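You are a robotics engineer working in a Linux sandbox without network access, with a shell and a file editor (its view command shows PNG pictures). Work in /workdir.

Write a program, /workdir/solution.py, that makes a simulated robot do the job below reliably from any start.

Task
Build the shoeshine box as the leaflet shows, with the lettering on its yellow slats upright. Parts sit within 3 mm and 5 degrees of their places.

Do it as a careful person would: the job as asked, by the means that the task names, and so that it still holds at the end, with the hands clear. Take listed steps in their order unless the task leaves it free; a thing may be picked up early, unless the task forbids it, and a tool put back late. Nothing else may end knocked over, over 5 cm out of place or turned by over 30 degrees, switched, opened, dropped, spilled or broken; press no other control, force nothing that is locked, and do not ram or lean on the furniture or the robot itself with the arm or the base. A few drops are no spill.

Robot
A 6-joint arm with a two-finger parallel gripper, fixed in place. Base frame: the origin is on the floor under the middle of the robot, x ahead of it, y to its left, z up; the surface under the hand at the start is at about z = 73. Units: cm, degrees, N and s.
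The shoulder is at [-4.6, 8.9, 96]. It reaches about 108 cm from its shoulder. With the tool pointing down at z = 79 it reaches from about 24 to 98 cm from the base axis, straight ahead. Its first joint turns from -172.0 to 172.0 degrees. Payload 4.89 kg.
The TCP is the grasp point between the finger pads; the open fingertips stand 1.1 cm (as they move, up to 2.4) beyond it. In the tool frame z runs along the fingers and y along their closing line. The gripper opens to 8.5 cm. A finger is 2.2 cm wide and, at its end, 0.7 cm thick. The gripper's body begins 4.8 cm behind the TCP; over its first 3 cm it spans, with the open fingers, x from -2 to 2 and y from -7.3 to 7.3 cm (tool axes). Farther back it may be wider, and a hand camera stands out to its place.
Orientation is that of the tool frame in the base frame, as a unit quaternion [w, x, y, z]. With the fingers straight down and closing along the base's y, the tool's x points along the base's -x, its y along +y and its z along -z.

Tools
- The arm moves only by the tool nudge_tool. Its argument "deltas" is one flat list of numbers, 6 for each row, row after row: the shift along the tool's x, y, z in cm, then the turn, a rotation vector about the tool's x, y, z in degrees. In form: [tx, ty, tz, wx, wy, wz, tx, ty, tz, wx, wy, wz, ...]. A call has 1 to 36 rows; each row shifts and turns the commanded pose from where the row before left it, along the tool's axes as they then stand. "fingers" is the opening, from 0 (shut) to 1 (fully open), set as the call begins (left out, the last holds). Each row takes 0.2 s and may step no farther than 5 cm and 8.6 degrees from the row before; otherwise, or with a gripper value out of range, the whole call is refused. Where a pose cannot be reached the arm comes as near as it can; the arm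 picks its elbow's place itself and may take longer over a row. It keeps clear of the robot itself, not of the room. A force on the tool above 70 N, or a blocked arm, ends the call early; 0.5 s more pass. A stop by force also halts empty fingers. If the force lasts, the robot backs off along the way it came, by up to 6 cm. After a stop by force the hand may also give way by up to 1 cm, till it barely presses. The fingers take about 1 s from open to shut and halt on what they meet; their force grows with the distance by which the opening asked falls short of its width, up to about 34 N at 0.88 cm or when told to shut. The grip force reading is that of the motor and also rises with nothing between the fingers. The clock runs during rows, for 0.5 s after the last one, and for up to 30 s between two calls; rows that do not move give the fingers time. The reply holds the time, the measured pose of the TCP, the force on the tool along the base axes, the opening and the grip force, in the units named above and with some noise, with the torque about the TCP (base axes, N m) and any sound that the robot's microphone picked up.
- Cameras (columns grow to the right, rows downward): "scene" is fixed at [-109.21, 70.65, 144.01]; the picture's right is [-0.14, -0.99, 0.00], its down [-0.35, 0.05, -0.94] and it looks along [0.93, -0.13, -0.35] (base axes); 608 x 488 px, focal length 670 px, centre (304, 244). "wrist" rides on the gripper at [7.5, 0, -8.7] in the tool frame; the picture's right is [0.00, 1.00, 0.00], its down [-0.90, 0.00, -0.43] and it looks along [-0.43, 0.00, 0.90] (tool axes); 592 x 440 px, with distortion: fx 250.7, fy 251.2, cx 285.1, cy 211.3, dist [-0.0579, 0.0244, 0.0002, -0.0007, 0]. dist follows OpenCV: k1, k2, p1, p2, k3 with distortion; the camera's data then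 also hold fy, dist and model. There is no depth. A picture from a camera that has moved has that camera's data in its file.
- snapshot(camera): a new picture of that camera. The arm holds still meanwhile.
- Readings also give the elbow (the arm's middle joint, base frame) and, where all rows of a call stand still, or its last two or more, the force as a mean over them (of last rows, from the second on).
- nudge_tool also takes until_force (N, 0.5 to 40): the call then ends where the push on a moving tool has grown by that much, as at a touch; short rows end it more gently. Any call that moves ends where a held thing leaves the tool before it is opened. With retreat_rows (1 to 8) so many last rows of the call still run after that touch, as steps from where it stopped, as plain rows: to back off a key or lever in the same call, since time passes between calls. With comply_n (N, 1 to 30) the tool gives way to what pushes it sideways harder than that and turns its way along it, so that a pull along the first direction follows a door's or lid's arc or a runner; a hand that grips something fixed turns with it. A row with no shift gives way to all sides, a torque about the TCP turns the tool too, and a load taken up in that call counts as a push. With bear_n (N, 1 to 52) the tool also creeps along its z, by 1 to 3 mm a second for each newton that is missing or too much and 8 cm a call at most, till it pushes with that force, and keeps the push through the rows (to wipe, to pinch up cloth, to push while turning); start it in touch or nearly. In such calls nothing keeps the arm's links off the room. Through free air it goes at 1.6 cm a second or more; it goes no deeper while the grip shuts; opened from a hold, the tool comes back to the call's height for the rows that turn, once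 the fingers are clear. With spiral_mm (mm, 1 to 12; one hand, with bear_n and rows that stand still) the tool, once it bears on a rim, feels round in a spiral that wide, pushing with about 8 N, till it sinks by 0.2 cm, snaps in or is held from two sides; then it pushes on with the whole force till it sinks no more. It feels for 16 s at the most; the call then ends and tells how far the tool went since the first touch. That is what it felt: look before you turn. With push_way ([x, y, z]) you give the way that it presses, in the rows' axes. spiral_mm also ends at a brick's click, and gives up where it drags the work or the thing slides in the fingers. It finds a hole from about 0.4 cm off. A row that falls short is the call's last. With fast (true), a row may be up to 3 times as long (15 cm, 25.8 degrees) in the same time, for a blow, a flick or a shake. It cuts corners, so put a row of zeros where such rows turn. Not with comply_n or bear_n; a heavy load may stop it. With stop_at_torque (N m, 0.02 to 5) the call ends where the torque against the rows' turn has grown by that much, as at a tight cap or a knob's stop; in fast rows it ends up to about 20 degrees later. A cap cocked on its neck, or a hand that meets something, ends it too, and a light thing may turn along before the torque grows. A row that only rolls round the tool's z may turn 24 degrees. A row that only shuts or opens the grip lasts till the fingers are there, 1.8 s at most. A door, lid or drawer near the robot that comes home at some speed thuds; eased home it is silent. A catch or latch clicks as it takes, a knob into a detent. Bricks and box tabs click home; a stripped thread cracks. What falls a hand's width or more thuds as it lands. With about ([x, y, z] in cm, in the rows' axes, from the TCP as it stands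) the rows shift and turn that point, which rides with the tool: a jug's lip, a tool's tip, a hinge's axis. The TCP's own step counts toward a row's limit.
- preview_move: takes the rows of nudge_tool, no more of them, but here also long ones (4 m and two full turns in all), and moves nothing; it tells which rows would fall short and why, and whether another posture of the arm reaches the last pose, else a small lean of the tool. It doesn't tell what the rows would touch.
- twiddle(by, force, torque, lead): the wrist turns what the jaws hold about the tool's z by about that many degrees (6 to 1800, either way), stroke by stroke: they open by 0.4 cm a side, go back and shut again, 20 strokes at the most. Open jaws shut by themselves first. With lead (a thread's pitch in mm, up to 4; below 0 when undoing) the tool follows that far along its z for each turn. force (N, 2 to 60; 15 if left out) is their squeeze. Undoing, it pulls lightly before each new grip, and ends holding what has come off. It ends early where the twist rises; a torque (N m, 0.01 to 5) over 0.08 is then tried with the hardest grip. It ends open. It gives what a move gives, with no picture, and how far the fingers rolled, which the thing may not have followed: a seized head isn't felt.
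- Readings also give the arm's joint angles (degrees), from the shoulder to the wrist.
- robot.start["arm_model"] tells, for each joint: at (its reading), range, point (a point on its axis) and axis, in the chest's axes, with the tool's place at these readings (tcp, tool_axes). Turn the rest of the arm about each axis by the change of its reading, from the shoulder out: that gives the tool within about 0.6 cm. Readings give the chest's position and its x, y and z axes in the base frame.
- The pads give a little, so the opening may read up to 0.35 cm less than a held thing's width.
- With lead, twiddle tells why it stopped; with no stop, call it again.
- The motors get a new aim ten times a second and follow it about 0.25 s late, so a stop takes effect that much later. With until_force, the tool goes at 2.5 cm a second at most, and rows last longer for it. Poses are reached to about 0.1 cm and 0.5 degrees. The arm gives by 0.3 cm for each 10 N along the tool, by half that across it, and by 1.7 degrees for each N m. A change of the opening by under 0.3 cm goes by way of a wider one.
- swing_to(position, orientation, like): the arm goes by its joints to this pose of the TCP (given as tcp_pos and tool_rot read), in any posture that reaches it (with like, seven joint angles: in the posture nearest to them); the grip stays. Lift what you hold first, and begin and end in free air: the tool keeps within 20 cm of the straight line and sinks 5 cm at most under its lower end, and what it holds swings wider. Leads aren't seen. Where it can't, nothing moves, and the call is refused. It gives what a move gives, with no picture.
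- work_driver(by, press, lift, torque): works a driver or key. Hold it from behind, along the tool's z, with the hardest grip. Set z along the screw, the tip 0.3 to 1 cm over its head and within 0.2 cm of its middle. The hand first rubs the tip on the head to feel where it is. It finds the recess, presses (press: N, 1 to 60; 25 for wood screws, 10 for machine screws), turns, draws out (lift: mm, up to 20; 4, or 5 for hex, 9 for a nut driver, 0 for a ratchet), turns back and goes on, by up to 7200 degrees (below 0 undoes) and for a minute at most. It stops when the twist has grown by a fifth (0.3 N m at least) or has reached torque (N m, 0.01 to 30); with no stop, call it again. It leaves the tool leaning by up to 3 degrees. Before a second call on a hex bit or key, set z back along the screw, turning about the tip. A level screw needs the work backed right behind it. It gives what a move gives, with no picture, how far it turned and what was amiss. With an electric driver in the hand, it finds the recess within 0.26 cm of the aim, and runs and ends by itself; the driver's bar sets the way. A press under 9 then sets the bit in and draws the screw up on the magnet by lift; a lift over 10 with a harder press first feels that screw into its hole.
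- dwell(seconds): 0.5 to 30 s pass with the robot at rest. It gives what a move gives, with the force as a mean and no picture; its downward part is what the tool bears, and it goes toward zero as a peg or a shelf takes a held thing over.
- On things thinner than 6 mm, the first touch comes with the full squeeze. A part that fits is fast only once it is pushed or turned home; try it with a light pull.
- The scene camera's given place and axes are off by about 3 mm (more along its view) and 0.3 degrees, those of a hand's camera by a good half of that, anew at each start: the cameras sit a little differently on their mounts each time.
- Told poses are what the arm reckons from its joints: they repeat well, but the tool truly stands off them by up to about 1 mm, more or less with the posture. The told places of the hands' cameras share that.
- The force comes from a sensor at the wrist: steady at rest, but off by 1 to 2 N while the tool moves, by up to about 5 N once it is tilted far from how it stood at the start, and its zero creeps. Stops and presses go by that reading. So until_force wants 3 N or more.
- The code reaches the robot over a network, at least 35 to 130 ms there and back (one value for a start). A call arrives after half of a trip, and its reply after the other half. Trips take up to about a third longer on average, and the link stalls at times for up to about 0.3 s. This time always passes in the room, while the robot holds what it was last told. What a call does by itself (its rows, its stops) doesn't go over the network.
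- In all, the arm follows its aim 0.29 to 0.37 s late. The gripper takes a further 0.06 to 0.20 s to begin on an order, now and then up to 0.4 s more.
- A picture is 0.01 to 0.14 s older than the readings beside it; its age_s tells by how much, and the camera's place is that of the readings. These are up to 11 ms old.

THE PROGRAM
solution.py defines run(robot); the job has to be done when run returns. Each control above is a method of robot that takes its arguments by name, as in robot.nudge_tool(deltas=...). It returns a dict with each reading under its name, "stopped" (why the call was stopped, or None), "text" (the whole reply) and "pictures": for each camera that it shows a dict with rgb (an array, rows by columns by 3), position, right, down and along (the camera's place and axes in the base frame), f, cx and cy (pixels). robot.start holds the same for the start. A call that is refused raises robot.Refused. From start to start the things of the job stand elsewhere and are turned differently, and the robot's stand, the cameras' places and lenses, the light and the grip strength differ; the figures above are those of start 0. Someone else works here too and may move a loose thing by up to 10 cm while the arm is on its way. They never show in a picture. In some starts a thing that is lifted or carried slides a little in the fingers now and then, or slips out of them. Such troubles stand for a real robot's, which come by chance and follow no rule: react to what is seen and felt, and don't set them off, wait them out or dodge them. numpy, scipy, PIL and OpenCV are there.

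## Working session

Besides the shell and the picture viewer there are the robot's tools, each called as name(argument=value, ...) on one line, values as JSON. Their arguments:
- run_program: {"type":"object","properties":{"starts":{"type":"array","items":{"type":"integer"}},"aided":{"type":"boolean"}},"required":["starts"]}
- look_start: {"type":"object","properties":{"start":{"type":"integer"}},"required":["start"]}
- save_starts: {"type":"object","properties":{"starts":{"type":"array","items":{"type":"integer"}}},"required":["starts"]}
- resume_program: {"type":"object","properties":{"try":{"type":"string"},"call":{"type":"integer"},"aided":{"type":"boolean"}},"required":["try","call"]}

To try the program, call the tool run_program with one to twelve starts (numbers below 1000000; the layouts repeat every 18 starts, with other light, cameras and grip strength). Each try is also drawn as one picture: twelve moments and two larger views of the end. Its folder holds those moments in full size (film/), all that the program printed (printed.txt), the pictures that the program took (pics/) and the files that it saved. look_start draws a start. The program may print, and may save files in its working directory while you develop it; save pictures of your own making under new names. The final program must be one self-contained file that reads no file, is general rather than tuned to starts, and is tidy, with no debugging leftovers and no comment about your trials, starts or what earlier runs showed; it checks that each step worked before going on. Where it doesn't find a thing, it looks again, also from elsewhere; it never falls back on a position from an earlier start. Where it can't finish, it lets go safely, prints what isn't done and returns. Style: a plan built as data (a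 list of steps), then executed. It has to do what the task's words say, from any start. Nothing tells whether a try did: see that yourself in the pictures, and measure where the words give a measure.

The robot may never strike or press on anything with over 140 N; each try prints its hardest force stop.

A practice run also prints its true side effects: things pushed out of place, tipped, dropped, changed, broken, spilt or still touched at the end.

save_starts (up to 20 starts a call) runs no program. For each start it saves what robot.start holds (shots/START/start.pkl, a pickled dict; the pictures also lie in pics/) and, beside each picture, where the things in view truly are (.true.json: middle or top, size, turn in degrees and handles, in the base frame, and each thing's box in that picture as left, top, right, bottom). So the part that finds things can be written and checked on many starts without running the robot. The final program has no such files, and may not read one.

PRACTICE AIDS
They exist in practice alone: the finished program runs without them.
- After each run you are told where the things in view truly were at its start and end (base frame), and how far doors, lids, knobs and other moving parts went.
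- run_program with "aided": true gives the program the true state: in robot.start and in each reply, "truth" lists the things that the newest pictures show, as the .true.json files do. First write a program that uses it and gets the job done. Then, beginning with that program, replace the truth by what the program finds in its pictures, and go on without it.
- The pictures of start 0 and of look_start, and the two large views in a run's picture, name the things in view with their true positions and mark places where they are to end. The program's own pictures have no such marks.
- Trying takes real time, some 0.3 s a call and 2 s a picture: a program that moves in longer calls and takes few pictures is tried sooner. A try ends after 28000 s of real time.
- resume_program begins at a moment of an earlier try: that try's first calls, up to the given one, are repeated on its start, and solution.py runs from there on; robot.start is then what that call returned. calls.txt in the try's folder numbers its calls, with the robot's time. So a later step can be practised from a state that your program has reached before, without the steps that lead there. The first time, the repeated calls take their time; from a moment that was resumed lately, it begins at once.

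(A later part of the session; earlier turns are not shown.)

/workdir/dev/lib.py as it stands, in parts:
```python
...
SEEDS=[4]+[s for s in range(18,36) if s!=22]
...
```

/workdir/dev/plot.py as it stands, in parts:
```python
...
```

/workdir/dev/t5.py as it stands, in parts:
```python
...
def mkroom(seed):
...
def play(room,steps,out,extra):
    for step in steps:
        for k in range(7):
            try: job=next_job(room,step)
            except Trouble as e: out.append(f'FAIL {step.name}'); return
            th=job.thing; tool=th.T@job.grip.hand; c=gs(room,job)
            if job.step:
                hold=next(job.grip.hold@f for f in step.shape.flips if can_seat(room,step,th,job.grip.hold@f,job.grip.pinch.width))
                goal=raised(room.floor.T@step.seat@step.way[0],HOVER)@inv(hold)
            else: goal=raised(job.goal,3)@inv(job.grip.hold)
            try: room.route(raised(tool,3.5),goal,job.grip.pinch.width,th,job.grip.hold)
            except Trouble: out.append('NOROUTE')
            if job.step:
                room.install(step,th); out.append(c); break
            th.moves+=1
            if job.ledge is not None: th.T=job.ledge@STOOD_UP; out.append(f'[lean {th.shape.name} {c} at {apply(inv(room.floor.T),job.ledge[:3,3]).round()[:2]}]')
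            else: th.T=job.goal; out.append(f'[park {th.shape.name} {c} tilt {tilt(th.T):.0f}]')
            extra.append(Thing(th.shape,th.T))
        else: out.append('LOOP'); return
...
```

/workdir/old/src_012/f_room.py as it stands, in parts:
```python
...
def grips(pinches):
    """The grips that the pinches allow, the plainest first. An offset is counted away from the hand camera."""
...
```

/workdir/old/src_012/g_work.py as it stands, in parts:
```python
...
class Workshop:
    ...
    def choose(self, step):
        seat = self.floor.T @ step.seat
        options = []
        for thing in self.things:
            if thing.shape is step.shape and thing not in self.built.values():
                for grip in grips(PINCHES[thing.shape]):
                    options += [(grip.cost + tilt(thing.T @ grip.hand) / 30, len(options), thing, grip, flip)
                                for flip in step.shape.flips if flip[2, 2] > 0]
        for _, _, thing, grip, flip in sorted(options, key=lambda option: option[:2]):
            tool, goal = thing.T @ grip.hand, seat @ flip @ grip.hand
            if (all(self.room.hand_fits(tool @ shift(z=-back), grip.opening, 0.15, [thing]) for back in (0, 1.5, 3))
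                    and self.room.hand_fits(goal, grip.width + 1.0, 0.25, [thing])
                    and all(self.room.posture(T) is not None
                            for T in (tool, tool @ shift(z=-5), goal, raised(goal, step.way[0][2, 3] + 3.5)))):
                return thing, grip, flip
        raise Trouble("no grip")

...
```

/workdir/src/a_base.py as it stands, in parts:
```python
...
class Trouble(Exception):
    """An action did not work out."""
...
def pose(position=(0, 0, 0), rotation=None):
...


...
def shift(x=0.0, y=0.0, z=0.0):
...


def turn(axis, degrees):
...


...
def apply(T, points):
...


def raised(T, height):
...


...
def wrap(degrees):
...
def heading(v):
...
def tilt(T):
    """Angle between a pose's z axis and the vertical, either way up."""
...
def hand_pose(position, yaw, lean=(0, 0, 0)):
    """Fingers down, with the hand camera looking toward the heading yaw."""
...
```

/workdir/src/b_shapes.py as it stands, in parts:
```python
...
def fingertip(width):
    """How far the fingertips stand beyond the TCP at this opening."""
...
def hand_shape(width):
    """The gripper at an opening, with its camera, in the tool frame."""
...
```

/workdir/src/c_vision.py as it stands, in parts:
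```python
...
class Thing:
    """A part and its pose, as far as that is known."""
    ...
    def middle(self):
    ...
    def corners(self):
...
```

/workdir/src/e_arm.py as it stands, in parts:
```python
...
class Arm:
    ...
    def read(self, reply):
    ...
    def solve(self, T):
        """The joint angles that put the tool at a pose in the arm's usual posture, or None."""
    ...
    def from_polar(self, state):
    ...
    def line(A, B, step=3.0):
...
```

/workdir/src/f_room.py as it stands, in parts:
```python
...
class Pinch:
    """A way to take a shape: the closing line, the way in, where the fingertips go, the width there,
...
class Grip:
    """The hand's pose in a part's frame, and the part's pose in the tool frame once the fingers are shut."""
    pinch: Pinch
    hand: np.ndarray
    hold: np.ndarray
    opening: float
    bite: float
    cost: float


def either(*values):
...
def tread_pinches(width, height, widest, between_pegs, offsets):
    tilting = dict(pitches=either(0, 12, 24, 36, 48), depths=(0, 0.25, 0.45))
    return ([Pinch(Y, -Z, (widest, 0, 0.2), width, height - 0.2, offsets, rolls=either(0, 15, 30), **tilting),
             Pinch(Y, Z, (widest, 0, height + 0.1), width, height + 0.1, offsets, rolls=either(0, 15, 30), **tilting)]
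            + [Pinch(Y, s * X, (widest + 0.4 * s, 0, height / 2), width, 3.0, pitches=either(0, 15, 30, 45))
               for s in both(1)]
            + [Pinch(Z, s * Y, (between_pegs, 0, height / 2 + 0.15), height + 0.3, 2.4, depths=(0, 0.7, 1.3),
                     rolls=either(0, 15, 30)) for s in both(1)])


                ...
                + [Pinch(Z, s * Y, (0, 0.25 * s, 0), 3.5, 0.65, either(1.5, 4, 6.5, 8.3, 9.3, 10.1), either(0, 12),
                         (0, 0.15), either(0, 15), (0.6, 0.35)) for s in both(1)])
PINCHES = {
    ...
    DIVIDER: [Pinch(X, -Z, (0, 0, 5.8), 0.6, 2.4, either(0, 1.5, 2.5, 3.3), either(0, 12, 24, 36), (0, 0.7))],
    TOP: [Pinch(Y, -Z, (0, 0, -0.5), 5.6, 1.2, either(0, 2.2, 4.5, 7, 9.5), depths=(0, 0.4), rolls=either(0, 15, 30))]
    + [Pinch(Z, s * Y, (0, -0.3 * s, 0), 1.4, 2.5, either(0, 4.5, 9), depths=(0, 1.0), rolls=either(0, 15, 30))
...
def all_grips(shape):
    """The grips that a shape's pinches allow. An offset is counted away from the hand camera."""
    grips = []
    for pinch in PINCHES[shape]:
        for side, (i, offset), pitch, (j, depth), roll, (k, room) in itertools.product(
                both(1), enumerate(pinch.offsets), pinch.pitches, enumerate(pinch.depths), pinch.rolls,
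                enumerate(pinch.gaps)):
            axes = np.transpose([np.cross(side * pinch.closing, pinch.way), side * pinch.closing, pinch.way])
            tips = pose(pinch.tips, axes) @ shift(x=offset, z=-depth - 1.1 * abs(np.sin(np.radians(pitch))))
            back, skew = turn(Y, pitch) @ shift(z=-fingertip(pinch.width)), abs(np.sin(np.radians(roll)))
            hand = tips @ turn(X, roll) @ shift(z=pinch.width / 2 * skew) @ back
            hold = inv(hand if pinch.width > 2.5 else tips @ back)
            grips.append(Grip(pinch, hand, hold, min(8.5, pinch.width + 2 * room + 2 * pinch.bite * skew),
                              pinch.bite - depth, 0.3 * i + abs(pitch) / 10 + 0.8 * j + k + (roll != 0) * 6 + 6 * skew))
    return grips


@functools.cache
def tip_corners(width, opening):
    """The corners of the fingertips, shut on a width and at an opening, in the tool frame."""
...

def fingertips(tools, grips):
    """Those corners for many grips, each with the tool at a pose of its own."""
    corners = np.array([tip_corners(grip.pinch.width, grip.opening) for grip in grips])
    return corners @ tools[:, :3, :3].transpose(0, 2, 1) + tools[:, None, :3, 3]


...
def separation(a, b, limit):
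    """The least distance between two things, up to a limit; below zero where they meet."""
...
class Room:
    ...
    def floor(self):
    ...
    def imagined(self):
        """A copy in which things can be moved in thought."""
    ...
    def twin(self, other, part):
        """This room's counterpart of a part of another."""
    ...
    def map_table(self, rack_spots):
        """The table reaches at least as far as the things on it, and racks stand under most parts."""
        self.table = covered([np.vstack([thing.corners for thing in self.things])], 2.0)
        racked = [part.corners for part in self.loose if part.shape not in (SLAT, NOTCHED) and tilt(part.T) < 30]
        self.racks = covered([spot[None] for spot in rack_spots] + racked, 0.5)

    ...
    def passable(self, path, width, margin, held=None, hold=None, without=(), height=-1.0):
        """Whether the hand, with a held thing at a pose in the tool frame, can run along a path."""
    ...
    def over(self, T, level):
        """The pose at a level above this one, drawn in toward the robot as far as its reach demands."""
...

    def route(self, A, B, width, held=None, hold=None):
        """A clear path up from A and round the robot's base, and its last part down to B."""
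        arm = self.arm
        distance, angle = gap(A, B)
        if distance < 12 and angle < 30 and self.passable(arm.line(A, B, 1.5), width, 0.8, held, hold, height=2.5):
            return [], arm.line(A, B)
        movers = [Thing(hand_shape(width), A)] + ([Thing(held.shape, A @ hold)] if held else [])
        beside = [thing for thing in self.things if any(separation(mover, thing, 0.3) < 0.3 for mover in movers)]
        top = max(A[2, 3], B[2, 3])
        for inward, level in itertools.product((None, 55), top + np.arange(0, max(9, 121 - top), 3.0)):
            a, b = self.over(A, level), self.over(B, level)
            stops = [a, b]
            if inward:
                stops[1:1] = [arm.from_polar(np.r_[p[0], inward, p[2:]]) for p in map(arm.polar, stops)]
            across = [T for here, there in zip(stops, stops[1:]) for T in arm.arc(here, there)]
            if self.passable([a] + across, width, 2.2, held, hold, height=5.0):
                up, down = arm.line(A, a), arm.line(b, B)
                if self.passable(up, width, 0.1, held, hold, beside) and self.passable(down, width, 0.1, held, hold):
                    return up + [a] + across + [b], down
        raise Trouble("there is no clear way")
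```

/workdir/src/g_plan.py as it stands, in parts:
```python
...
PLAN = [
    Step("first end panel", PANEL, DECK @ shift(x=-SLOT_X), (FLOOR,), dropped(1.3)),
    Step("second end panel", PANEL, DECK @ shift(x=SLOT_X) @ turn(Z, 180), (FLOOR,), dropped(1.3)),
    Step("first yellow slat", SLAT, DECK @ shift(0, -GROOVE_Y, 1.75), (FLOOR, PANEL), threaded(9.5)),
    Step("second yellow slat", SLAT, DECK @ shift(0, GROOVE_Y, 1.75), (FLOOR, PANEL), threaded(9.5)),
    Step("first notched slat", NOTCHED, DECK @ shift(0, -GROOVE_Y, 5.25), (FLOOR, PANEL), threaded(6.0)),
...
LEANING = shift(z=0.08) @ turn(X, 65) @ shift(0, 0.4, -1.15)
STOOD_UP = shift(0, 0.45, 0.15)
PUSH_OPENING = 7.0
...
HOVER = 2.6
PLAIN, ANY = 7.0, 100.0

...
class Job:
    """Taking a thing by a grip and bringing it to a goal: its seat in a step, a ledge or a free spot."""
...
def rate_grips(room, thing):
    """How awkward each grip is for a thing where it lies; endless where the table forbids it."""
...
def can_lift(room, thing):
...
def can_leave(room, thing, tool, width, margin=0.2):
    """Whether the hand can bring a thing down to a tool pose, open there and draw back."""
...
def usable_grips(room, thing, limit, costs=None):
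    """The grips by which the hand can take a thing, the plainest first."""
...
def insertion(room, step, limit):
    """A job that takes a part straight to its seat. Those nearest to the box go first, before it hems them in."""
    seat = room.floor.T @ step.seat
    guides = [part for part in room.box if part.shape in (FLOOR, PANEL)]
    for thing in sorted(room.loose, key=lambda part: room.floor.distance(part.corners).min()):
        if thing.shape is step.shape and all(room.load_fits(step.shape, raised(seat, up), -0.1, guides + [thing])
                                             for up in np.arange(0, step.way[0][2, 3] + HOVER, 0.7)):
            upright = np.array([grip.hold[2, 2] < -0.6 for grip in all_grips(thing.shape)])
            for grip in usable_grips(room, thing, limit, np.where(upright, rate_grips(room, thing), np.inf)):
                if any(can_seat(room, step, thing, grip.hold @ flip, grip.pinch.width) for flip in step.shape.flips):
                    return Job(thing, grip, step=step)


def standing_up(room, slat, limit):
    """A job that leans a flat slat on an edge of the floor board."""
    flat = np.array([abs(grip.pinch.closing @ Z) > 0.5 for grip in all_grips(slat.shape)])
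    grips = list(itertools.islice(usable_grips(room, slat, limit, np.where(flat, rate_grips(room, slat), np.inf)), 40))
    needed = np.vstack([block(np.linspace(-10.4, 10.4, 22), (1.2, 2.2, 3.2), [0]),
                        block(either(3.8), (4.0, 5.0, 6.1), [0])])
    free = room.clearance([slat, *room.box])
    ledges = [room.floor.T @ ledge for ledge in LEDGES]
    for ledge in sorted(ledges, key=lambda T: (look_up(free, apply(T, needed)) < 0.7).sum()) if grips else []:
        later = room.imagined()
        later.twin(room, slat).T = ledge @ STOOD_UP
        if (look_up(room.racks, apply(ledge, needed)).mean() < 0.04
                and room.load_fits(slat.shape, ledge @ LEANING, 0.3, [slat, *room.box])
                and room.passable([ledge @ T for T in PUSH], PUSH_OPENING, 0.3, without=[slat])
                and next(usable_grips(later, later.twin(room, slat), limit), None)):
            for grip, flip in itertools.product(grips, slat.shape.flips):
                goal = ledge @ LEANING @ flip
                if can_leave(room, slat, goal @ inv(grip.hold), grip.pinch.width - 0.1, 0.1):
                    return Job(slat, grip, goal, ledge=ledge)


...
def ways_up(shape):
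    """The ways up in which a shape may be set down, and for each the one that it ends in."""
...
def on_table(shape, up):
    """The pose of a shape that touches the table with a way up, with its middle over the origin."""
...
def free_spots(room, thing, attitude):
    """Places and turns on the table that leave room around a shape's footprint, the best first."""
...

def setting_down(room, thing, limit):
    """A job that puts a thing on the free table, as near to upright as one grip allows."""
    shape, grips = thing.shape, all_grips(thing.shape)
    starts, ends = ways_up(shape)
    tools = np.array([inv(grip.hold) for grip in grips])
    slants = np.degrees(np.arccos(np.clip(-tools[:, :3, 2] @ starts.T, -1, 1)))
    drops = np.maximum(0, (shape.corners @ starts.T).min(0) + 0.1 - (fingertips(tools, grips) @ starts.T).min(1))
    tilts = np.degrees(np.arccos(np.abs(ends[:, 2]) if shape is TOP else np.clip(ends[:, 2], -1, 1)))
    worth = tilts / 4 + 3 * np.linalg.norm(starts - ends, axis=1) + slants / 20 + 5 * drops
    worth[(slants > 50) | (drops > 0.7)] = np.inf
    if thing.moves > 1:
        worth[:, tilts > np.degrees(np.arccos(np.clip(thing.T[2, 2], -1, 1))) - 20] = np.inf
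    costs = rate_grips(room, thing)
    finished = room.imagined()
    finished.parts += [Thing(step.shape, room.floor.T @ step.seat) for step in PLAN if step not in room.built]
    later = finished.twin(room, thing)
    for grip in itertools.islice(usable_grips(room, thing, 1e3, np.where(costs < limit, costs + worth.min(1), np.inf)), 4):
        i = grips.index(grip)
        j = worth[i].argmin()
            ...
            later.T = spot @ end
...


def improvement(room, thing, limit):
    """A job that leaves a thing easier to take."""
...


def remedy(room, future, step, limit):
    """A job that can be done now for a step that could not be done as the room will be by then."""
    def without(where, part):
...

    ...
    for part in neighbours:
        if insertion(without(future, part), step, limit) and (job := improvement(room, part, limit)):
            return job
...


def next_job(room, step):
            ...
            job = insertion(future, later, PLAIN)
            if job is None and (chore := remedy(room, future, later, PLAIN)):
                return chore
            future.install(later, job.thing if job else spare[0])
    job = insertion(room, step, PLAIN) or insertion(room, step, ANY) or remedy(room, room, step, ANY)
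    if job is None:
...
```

```bash
cd /workdir && sed -i 's/if part.shape in (FLOOR, PANEL)\]/if part.shape in (FLOOR, PANEL, *step.guides)]/' src/g_plan.py && (python3 dev/t5.py 4 18 19 20 21 23 24 25 26 > /tmp/a.txt 2>&1 &  python3 dev/t5.py 27 28 29 30 31 32 33 34 35 > /tmp/b.txt 2>&1; wait); cat /tmp/a.txt /tmp/b.txt
cat > /tmp/t.py <<'E'
__name__='x'; exec(open('/workdir/dev/t5.py').read())
room=mkroom(25)
sl=[t for t in room.loose if t.shape is NOTCHED and tilt(t.T)>30][0]; tp=[t for t in room.loose if t.shape is TOP][0]
print(sl.T, tp.T, can_lift(room,sl), can_lift(room,tp), separation(sl,tp,5), np.sort(rate_grips(room,sl))[:20])
print([ (separation(Thing(NOTCHED,raised(sl.T,h)),tp,5)) for h in (0.7,1.4,2.2,3)])
print([ (separation(Thing(TOP,raised(tp.T,h)),sl,5)) for h in (0.7,1.4,2.2,3)])
print(apply(inv(sl.T),tp.corners).min(0), sl.corners.min(0),sl.corners.max(0),tp.corners.min(0))
print(setting_down(room,tp,7))
E
python3 /tmp/t.py
```

```text
4 9s 0.0 0.0 0.0 0.0 0.0 1.6 2.3 2.3 0.0 0.0 0.1 1.0
18 8s [lean yellow slat 1.8 at [14.  0.]] [park yellow slat 0.8 tilt 0] 0.0 0.0 0.0 0.0 0.0 0.0 2.3 2.3 0.0 0.0 0.1 0.2
19 6s 0.0 0.0 0.0 0.0 0.0 0.0 2.3 2.3 0.0 0.2 2.5 0.2
20 6s 0.0 0.0 0.6 0.0 0.0 0.0 2.3 2.3 0.0 3.0 0.1 0.1
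21 12s 0.0 0.0 0.0 0.0 0.0 0.0 2.3 2.3 0.1 3.8 3.5 [park sole tread 13.5 tilt 10] 0.5
23 8s 0.0 0.0 0.0 5.2 0.0 0.0 2.3 2.3 0.0 2.5 2.5 10.6
24 7s [lean yellow slat 1.8 at [-0. -8.]] 0.0 0.0 0.8 0.1 2.0 0.0 2.3 2.3 0.0 0.6 0.1 0.1
25 10s 0.0 0.0 1.2 0.0 0.0 [park top board 1.5 tilt 0] 15.2 2.3 2.3 0.0 0.0 0.4 0.1
26 9s [lean yellow slat 0.0 at [0. 8.]] 0.0 0.0 0.8 5.8 0.0 0.0 2.3 2.3 0.0 2.7 1.7 0.1
27 10s [lean yellow slat 1.0 at [ 0. -8.]] 0.0 0.0 0.8 0.0 0.0 0.0 2.3 2.3 0.0 3.5 4.1 0.2
28 7s 0.0 0.0 0.0 0.0 0.0 0.0 2.3 2.4 0.0 0.0 0.5 0.1
29 7s 0.0 0.0 0.0 0.1 0.0 0.0 2.3 2.3 0.0 0.0 0.1 0.1
30 9s [lean notched slat 2.1 at [-0.  8.]] 0.0 0.0 0.0 0.8 2.8 0.0 2.3 2.3 0.0 2.7 1.7 0.2
31 6s 0.0 0.0 0.0 0.0 0.0 0.0 2.3 2.3 0.0 0.3 0.1 0.0
32 7s 0.0 0.0 0.1 0.0 0.0 0.0 2.3 2.3 0.0 3.5 0.1 0.0
33 11s [lean notched slat 2.4 at [0. 8.]] 0.0 0.0 0.0 0.8 2.8 0.0 2.3 2.3 0.0 1.6 3.6 0.1
34 7s 0.0 0.0 0.0 2.0 0.0 0.0 2.3 2.3 0.0 0.2 0.1 0.1
35 7s 0.0 0.0 0.1 0.0 0.0 0.0 2.3 2.3 0.0 0.0 0.5 3.6
[[ 0.714 -0.356 -0.602  5.785]
 [ 0.7    0.371  0.611 67.032]
 [ 0.006 -0.858  0.514 74.224]
 [ 0.     0.     0.     1.   ]] [[ 0.714 -0.7    0.008  5.993]
 [ 0.7    0.714 -0.009 73.48 ]
 [ 0.001  0.012  1.    75.107]
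 [ 0.     0.     0.     1.   ]] True True 0.016403675 [15.156 15.156 15.456 15.456 15.756 15.756 15.888 16.056 16.056 16.147 16.147 16.156 16.156 16.156 16.188 16.356 16.356 16.447 16.447 16.456]
[np.float32(0.007945299), np.float32(0.26687968), np.float32(0.73532766), np.float32(1.2584956)]
[np.float32(0.09399283), np.float32(0.358321), np.float32(1.1460629), np.float32(1.9460042)]
[-8.141 -0.517  1.468] [-2.685 58.696 73.024] [14.256 75.369 75.424] [-5.112 62.513 74.366]
Job(thing=<x.Thing object at 0x7f23e0e6a2b0>, grip=Grip(pinch=Pinch(closing=array([0., 1., 0.]), way=array([-0., -0., -1.]), tips=(0, 0, -0.5), width=5.6, bite=1.2, offsets=(0, 2.2, -2.2, 4.5, -4.5, 7, -7, 9.5, -9.5), pitches=(0, 12, -12, 24, -24), depths=(0, 0.4), rolls=(0, 15, -15, 30, -30), gaps=(1.0, 0.6, 0.35)), hand=array([[ 1.   ,  0.   ,  0.   ,  7.   ],
       [ 0.   , -1.   ,  0.   ,  0.   ],
       [ 0.   ,  0.   , -1.   ,  1.453],
       [ 0.   ,  0.   ,  0.   ,  1.   ]]), hold=array([[ 1.   ,  0.   ,  0.   , -7.   ],
       [ 0.   , -1.   ,  0.   ,  0.   ],
       [ 0.   ,  0.   , -1.   ,  1.453],
       [ 0.   ,  0.   ,  0.   ,  1.   ]]), opening=np.float64(7.6), bite=1.2, cost=np.float64(1.5)), goal=array([[-0.866, -0.5  ,  0.   , 58.5  ],
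       [ 0.5  , -0.866,  0.   , 51.   ],
       [ 0.   ,  0.   ,  1.   , 73.7  ],
       [ 0.   ,  0.   ,  0.   ,  1.   ]]), step=None, ledge=None)
```

```bash
cd /workdir && cat > /tmp/t.py <<'E'
__name__='x'; exec(open('/workdir/dev/t5.py').read())
for seed in SEEDS:
    room=mkroom(seed); o=[]
    for t in room.loose:
        if t.shape in (SOLE,HEEL,TOP):
            d=t.middle[:2]-room.arm.base
            o.append(f"{t.shape.name[:4]} r={np.linalg.norm(d):.0f} rel={wrap(2*(heading(t.T[:3,0])-heading(d)))/2:.0f} z={t.T[2,3]:.2f} tilt={tilt(t.T):.0f}")
    print(seed,o,[round(t.T[2,2]) for t in room.loose if t.shape in(SLAT,NOTCHED)])
arm=room.arm
for lean in (0,4,8,12,24):
  for z in (76,81):
    print(lean,z,max(r for r in np.arange(80,110,0.25) if arm.solve(hand_pose([arm.base[0]+r,0,z],0,[0,-np.radians(lean),0])) is not None))
print(np.degrees(arm.limits))
E
python3 /tmp/t.py
```

```text
4 ['top  r=70 rel=-48 z=75.09 tilt=0', 'sole r=65 rel=79 z=74.04 tilt=1', 'heel r=83 rel=29 z=74.31 tilt=1'] [1, 1, 1, 1]
18 ['top  r=75 rel=-34 z=75.09 tilt=0', 'sole r=78 rel=49 z=74.14 tilt=4', 'heel r=78 rel=10 z=74.10 tilt=2'] [1, 1, 1, 0]
19 ['top  r=77 rel=-85 z=74.54 tilt=4', 'sole r=82 rel=-3 z=74.10 tilt=4', 'heel r=87 rel=89 z=74.10 tilt=27'] [1, 1, 1, 1]
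20 ['top  r=76 rel=-84 z=74.74 tilt=16', 'sole r=82 rel=71 z=74.44 tilt=2', 'heel r=80 rel=3 z=74.07 tilt=2'] [1, 1, 1, 1]
21 ['top  r=83 rel=-49 z=74.33 tilt=15', 'sole r=89 rel=75 z=74.11 tilt=25', 'heel r=99 rel=19 z=73.99 tilt=3'] [1, 1, 1, 1]
23 ['top  r=76 rel=-39 z=73.65 tilt=0', 'sole r=83 rel=85 z=74.11 tilt=25', 'heel r=90 rel=-53 z=74.08 tilt=27'] [1, 1, 1, 1]
24 ['top  r=71 rel=77 z=74.51 tilt=6', 'sole r=89 rel=63 z=74.24 tilt=2', 'heel r=87 rel=-39 z=74.10 tilt=3'] [1, 1, 1, 0]
25 ['top  r=73 rel=-46 z=75.11 tilt=1', 'sole r=68 rel=54 z=74.03 tilt=1', 'heel r=91 rel=62 z=74.17 tilt=2'] [1, 1, 1, 1]
26 ['top  r=81 rel=-58 z=73.69 tilt=0', 'sole r=79 rel=66 z=74.39 tilt=2', 'heel r=94 rel=-42 z=74.08 tilt=2'] [1, 1, 1, 0]
27 ['top  r=80 rel=-11 z=74.45 tilt=15', 'sole r=84 rel=67 z=74.37 tilt=4', 'heel r=95 rel=-72 z=74.14 tilt=27'] [1, 1, 0, 1]
28 ['top  r=67 rel=-39 z=75.12 tilt=0', 'sole r=71 rel=72 z=74.28 tilt=1', 'heel r=90 rel=-36 z=74.14 tilt=4'] [1, 1, 1, 1]
29 ['top  r=64 rel=-35 z=75.04 tilt=0', 'sole r=70 rel=76 z=74.28 tilt=1', 'heel r=78 rel=-7 z=73.99 tilt=1'] [1, 1, 1, 1]
30 ['top  r=78 rel=-7 z=73.69 tilt=1', 'sole r=83 rel=57 z=74.19 tilt=4', 'heel r=95 rel=1 z=74.05 tilt=1'] [1, 0, 1, 1]
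31 ['top  r=79 rel=-83 z=74.88 tilt=6', 'sole r=75 rel=65 z=74.33 tilt=1', 'heel r=90 rel=18 z=74.10 tilt=3'] [1, 1, 1, 1]
32 ['top  r=80 rel=-43 z=74.44 tilt=15', 'sole r=75 rel=65 z=74.30 tilt=1', 'heel r=87 rel=-87 z=74.18 tilt=2'] [1, 1, 1, 1]
33 ['top  r=94 rel=-51 z=74.72 tilt=4', 'sole r=86 rel=65 z=74.41 tilt=3', 'heel r=97 rel=-52 z=74.12 tilt=1'] [0, 1, 1, 1]
34 ['top  r=79 rel=16 z=74.58 tilt=4', 'sole r=78 rel=70 z=74.37 tilt=2', 'heel r=84 rel=60 z=74.42 tilt=3'] [1, 1, 1, 1]
35 ['top  r=68 rel=-70 z=75.10 tilt=0', 'sole r=72 rel=37 z=74.03 tilt=21', 'heel r=84 rel=-86 z=73.88 tilt=10'] [1, 1, 1, 1]
0 76 92.0
0 81 91.75
4 76 93.75
4 81 93.5
8 76 95.25
8 81 95.0
12 76 97.0
12 81 96.75
24 76 101.0
24 81 101.0
[[-170.  170.]
 [ -95.  112.]
 [   2.  164.]
 [ -66.  273.]
 [-170.  170.]
 [-175.  175.]]
```

```bash
cd /workdir && python3 - <<'E'
p='/workdir/src/f_room.py'; s=open(p).read()
a=s.index("            back, skew = turn(Y, pitch)"); b=s.index("    return grips\n")
s=s[:a]+'''            back, skew = turn(Y, pitch) @ shift(z=-fingertip(pinch.width)), abs(np.sin(np.radians(roll)))
            wide = pinch.width > 2.5
            stays_askew = wide and abs(roll) > 10
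            hand = tips @ turn(X, roll) @ shift(z=stays_askew * pinch.width / 2 * skew) @ back
            cost = 0.3 * i + abs(pitch) / 10 + 0.8 * j + k + (2 * stays_askew + abs(roll) / 8 if wide else abs(roll) / 2)
            grips.append(Grip(pinch, hand, inv(hand if stays_askew else tips @ back),
                              min(8.5, pinch.width + 2 * room + 2 * pinch.bite * skew), pinch.bite - depth, cost))
'''+s[b:]
s=s.replace('''    tilting = dict(pitches=either(0, 12, 24, 36, 48), depths=(0, 0.25, 0.45))
    return ([Pinch(Y, -Z, (widest, 0, 0.2), width, height - 0.2, offsets, rolls=either(0, 15, 30), **tilting),
             Pinch(Y, Z, (widest, 0, height + 0.1), width, height + 0.1, offsets, rolls=either(0, 15, 30), **tilting)]''','''    tilting = dict(pitches=either(0, 12, 24, 36, 48), depths=(0, 0.25, 0.45), rolls=either(0, 8, 18, 30))
    return ([Pinch(Y, -Z, (widest, 0, 0.2), width, height - 0.2, offsets, **tilting),
             Pinch(Y, Z, (widest, 0, height + 0.1), width, height + 0.1, offsets, **tilting)]''')
s=s.replace("(0, 0.15), either(0, 15), (0.6, 0.35))","(0, 0.15), either(0, 8, 18, 30), (0.6, 0.35))")
s=s.replace("depths=(0, 0.4), rolls=either(0, 15, 30))]","depths=(0, 0.4), rolls=either(0, 8, 18, 30))]")
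s=s.replace('''def fingertips(tools, grips):
    """Those corners for many grips, each with the tool at a pose of its own."""
    corners = np.array([tip_corners(grip.pinch.width, grip.opening) for grip in grips])''','''def fingertips(tools, grips):
    """Those corners for many grips, each with the tool at a pose of its own."""
    corners = np.array([tip_corners(grip.width, grip.opening) for grip in grips])''')
s=s.replace('''    """The hand's pose in a part's frame, and the part's pose in the tool frame once the fingers are shut."""
    pinch: Pinch
    hand: np.ndarray
    hold: np.ndarray
''','''    """The hand's pose in a part's frame, and the part's pose in the tool frame once the fingers are shut."""
    hand: np.ndarray
    hold: np.ndarray
    width: float
''').replace("Grip(pinch, hand, inv(hand if stays_askew else tips @ back),","Grip(hand, inv(hand if stays_askew else tips @ back), pinch.width,")
s=s.replace("racked = [part.corners for part in self.loose if part.shape not in (SLAT, NOTCHED) and tilt(part.T) < 30]","racked = [part.corners for part in self.loose if part.shape not in (SLAT, NOTCHED) and tilt(part.T) < 18\n                  and part.T[2, 3] > TABLE + 0.9 * (part.shape is TOP)]")
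a=s.index("    def route(self")
s=s[:a]+'''    def route(self, A, B, widths, held=None, hold=None):
        """A clear path up from A and round the robot's base, and its last part down to B; each has its opening."""
        arm, (first, last) = self.arm, widths
        distance, angle = gap(A, B)
        if distance < 12 and angle < 30 and all(
                self.passable([A] + arm.line(A, B, 1.5), width, 0.8, held, hold, height=2.5) for width in widths):
            return [], arm.line(A, B)
        movers = [Thing(hand_shape(first), A)] + ([Thing(held.shape, A @ hold)] if held else [])
        beside = [thing for thing in self.things if any(separation(mover, thing, 0.3) < 0.3 for mover in movers)]
        top = max(A[2, 3], B[2, 3])
        for inward, level in itertools.product((None, 55), top + np.arange(0, max(9, 121 - top), 3.0)):
            a, b = self.over(A, level), self.over(B, level)
            stops = [a, b]
            if inward:
                stops[1:1] = [arm.from_polar(np.r_[p[0], inward, p[2:]]) for p in map(arm.polar, stops)]
            across = [a] + [T for here, there in zip(stops, stops[1:]) for T in arm.arc(here, there)]
            up, down = arm.line(A, a), [b] + arm.line(b, B)
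            if (self.passable(across, first, 2.2, held, hold, height=5.0)
                    and self.passable(up, first, 0.1, held, hold, beside) and self.passable(down, last, 0.1, held, hold)):
                return up + across, down
        raise Trouble("there is no clear way")
'''
open(p,'w').write(s)

p='/workdir/src/g_plan.py'; s=open(p).read()
s=s.replace("grip.pinch.width","grip.width").replace("abs(grip.pinch.closing @ Z) > 0.5","grip.width > 2.5")
s=s.replace("STOOD_UP = ","LEANED = turn(X, 54) @ shift(0, 0.4, -1.15)\nSTOOD_UP = ")
s=s.replace("PLAIN, ANY = 7.0, 100.0","PLAIN, FAIR, ANY = 7.0, 11.0, 100.0  # how awkward a grip may be")
a=s.index("def setting_down"); b=s.index("def improvement")
s=s[:a]+'''def rate_set_downs(thing, grips):
    """For each grip and each way up: how poor a way that is to set the thing down, and how far it would drop."""
    starts, ends = ways_up(thing.shape)
    tools = np.array([inv(grip.hold) for grip in grips])
    slants = np.degrees(np.arccos(np.clip(-tools[:, :3, 2] @ starts.T, -1, 1)))
    drops = np.maximum(0, (thing.shape.corners @ starts.T).min(0) + 0.1 - (fingertips(tools, grips) @ starts.T).min(1))
    tilts = np.degrees(np.arccos(np.clip(np.abs(ends[:, 2]) if thing.shape is TOP else ends[:, 2], -1, 1)))
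    costs = tilts / 4 + 3 * np.linalg.norm(starts - ends, axis=1) + slants / 20 + 5 * drops
    return np.where(slants < 50, costs, np.inf), drops, tilts


def parking(room, thing, grip):
    """A pose on the free table at which a grip can leave a thing, as near to upright as may be."""
    shape, (starts, ends) = thing.shape, ways_up(thing.shape)
    (costs,), (drops,), tilts = rate_set_downs(thing, [grip])
    best = costs.argmin()
    start = raised(on_table(shape, starts[best]), drops[best])
    end = pose(rotation=Rotation.align_vectors([Z], [start[:3, :3] @ ends[best]])[0].as_matrix()) @ start
    end = raised(end, TABLE - apply(end, shape.corners)[:, 2].min())
    finished = room.imagined()
    finished.parts += [Thing(step.shape, room.floor.T @ step.seat) for step in PLAN if step not in room.built]
    later = finished.twin(room, thing)
    for spot in free_spots(room, thing, start)[:120]:
        later.T = spot @ end
        if (can_leave(room, thing, spot @ start @ inv(grip.hold), grip.width, 0.6)
                and next(usable_grips(finished, later, 3.0 + 2 * (tilts[best] > 10)), None)):
            return spot @ start


def setting_down(room, thing, limit):
    """A job that puts a thing on the free table. After two such moves, only one that rights it is of use."""
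    costs, (ends, drops, tilts) = rate_grips(room, thing), rate_set_downs(thing, all_grips(thing.shape))
    idle = (thing.moves > 1) & (tilts > np.degrees(np.arccos(np.clip(thing.T[2, 2], -1, 1))) - 20)
    costs = np.where(costs < limit, costs + np.where(idle | (drops > 1.2), np.inf, ends).min(1), np.inf)
    for grip in itertools.islice(usable_grips(room, thing, np.inf, costs), 4):
        if (goal := parking(room, thing, grip)) is not None:
            return Job(thing, grip, goal)


'''+s[b:]
s=s.replace('''def remedy(room, future, step, limit):
    """A job that can be done now for a step that could not be done as the room will be by then."""''','''def remedy(room, future, step, limit):
    """A job that can be done now for a step that could not be done plainly as the room will be by then."""''')
s=s.replace("if insertion(without(future, part), step, limit) and","if insertion(without(future, part), step, PLAIN) and")
s=s.replace("remedy(room, future, later, PLAIN)","remedy(room, future, later, FAIR)")
s=s.replace("job = insertion(room, step, PLAIN) or insertion(room, step, ANY)","job = insertion(room, step, PLAIN) or insertion(room, step, ANY)")
open(p,'w').write(s)
p='/workdir/dev/t5.py'; s=open(p).read()
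s=s.replace("job.grip.pinch.width","job.grip.width").replace("goal,job.grip.width,th","goal,[job.grip.width]*2,th")
open(p,'w').write(s)
E
(python3 dev/t5.py 18 19 20 21 23 24 25 26 > /tmp/a.txt 2>&1 &  python3 dev/t5.py 27 30 31 32 33 35 > /tmp/b.txt 2>&1; wait); cat /tmp/a.txt /tmp/b.txt
```

```text
18 13s [lean yellow slat 1.8 at [14.  0.]] [park yellow slat 0.8 tilt 0] 0.0 0.0 0.0 0.0 0.0 0.0 2.3 2.3 0.0 0.0 0.1 0.2
19 7s 0.0 0.0 0.0 0.0 0.0 0.0 2.3 2.3 0.0 0.2 2.5 0.2
20 7s 0.0 0.0 0.6 0.0 0.0 0.0 2.3 2.3 0.0 1.7 0.1 0.1
21 14s [park sole tread 7.0 tilt 10] 0.0 0.0 0.0 0.0 0.0 0.0 2.3 2.3 0.1 2.5 3.5 0.5
23 10s [park sole tread 5.4 tilt 20] 0.0 0.0 0.0 5.2 0.0 0.0 2.3 2.3 0.0 0.8 2.5 1.0
24 7s [lean yellow slat 1.8 at [-0. -8.]] 0.0 0.0 0.8 0.1 2.0 0.0 2.3 2.3 0.0 0.6 0.1 0.1
25 7s [lean notched slat 9.6 at [-6. -8.]] 0.0 0.0 1.4 0.0 2.8 0.0 2.3 2.3 0.0 0.0 0.4 0.1
26 9s [lean yellow slat 0.0 at [0. 8.]] 0.0 0.0 0.8 5.8 0.0 0.0 2.3 2.3 0.0 0.0 1.6 0.1
27 14s [lean yellow slat 1.0 at [ 0. -8.]] 0.0 0.0 0.8 0.0 0.0 0.0 2.3 2.3 0.0 2.1 4.1 0.2
30 9s [lean notched slat 2.1 at [-0.  8.]] 0.0 0.0 0.0 0.8 2.8 0.0 2.3 2.3 0.0 0.0 1.7 0.2
31 6s 0.0 0.0 0.0 0.0 0.0 0.0 2.3 2.3 0.0 0.3 0.1 0.0
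32 8s 0.0 0.0 0.1 0.0 0.0 0.0 2.3 2.3 0.0 2.1 0.1 0.0
33 12s [lean notched slat 2.4 at [0. 8.]] 0.0 0.0 0.0 0.8 2.8 0.0 2.3 2.3 0.0 1.6 2.9 0.1
35 7s 0.0 0.0 0.1 0.0 0.0 0.0 2.3 2.3 0.0 0.0 0.5 1.7
```

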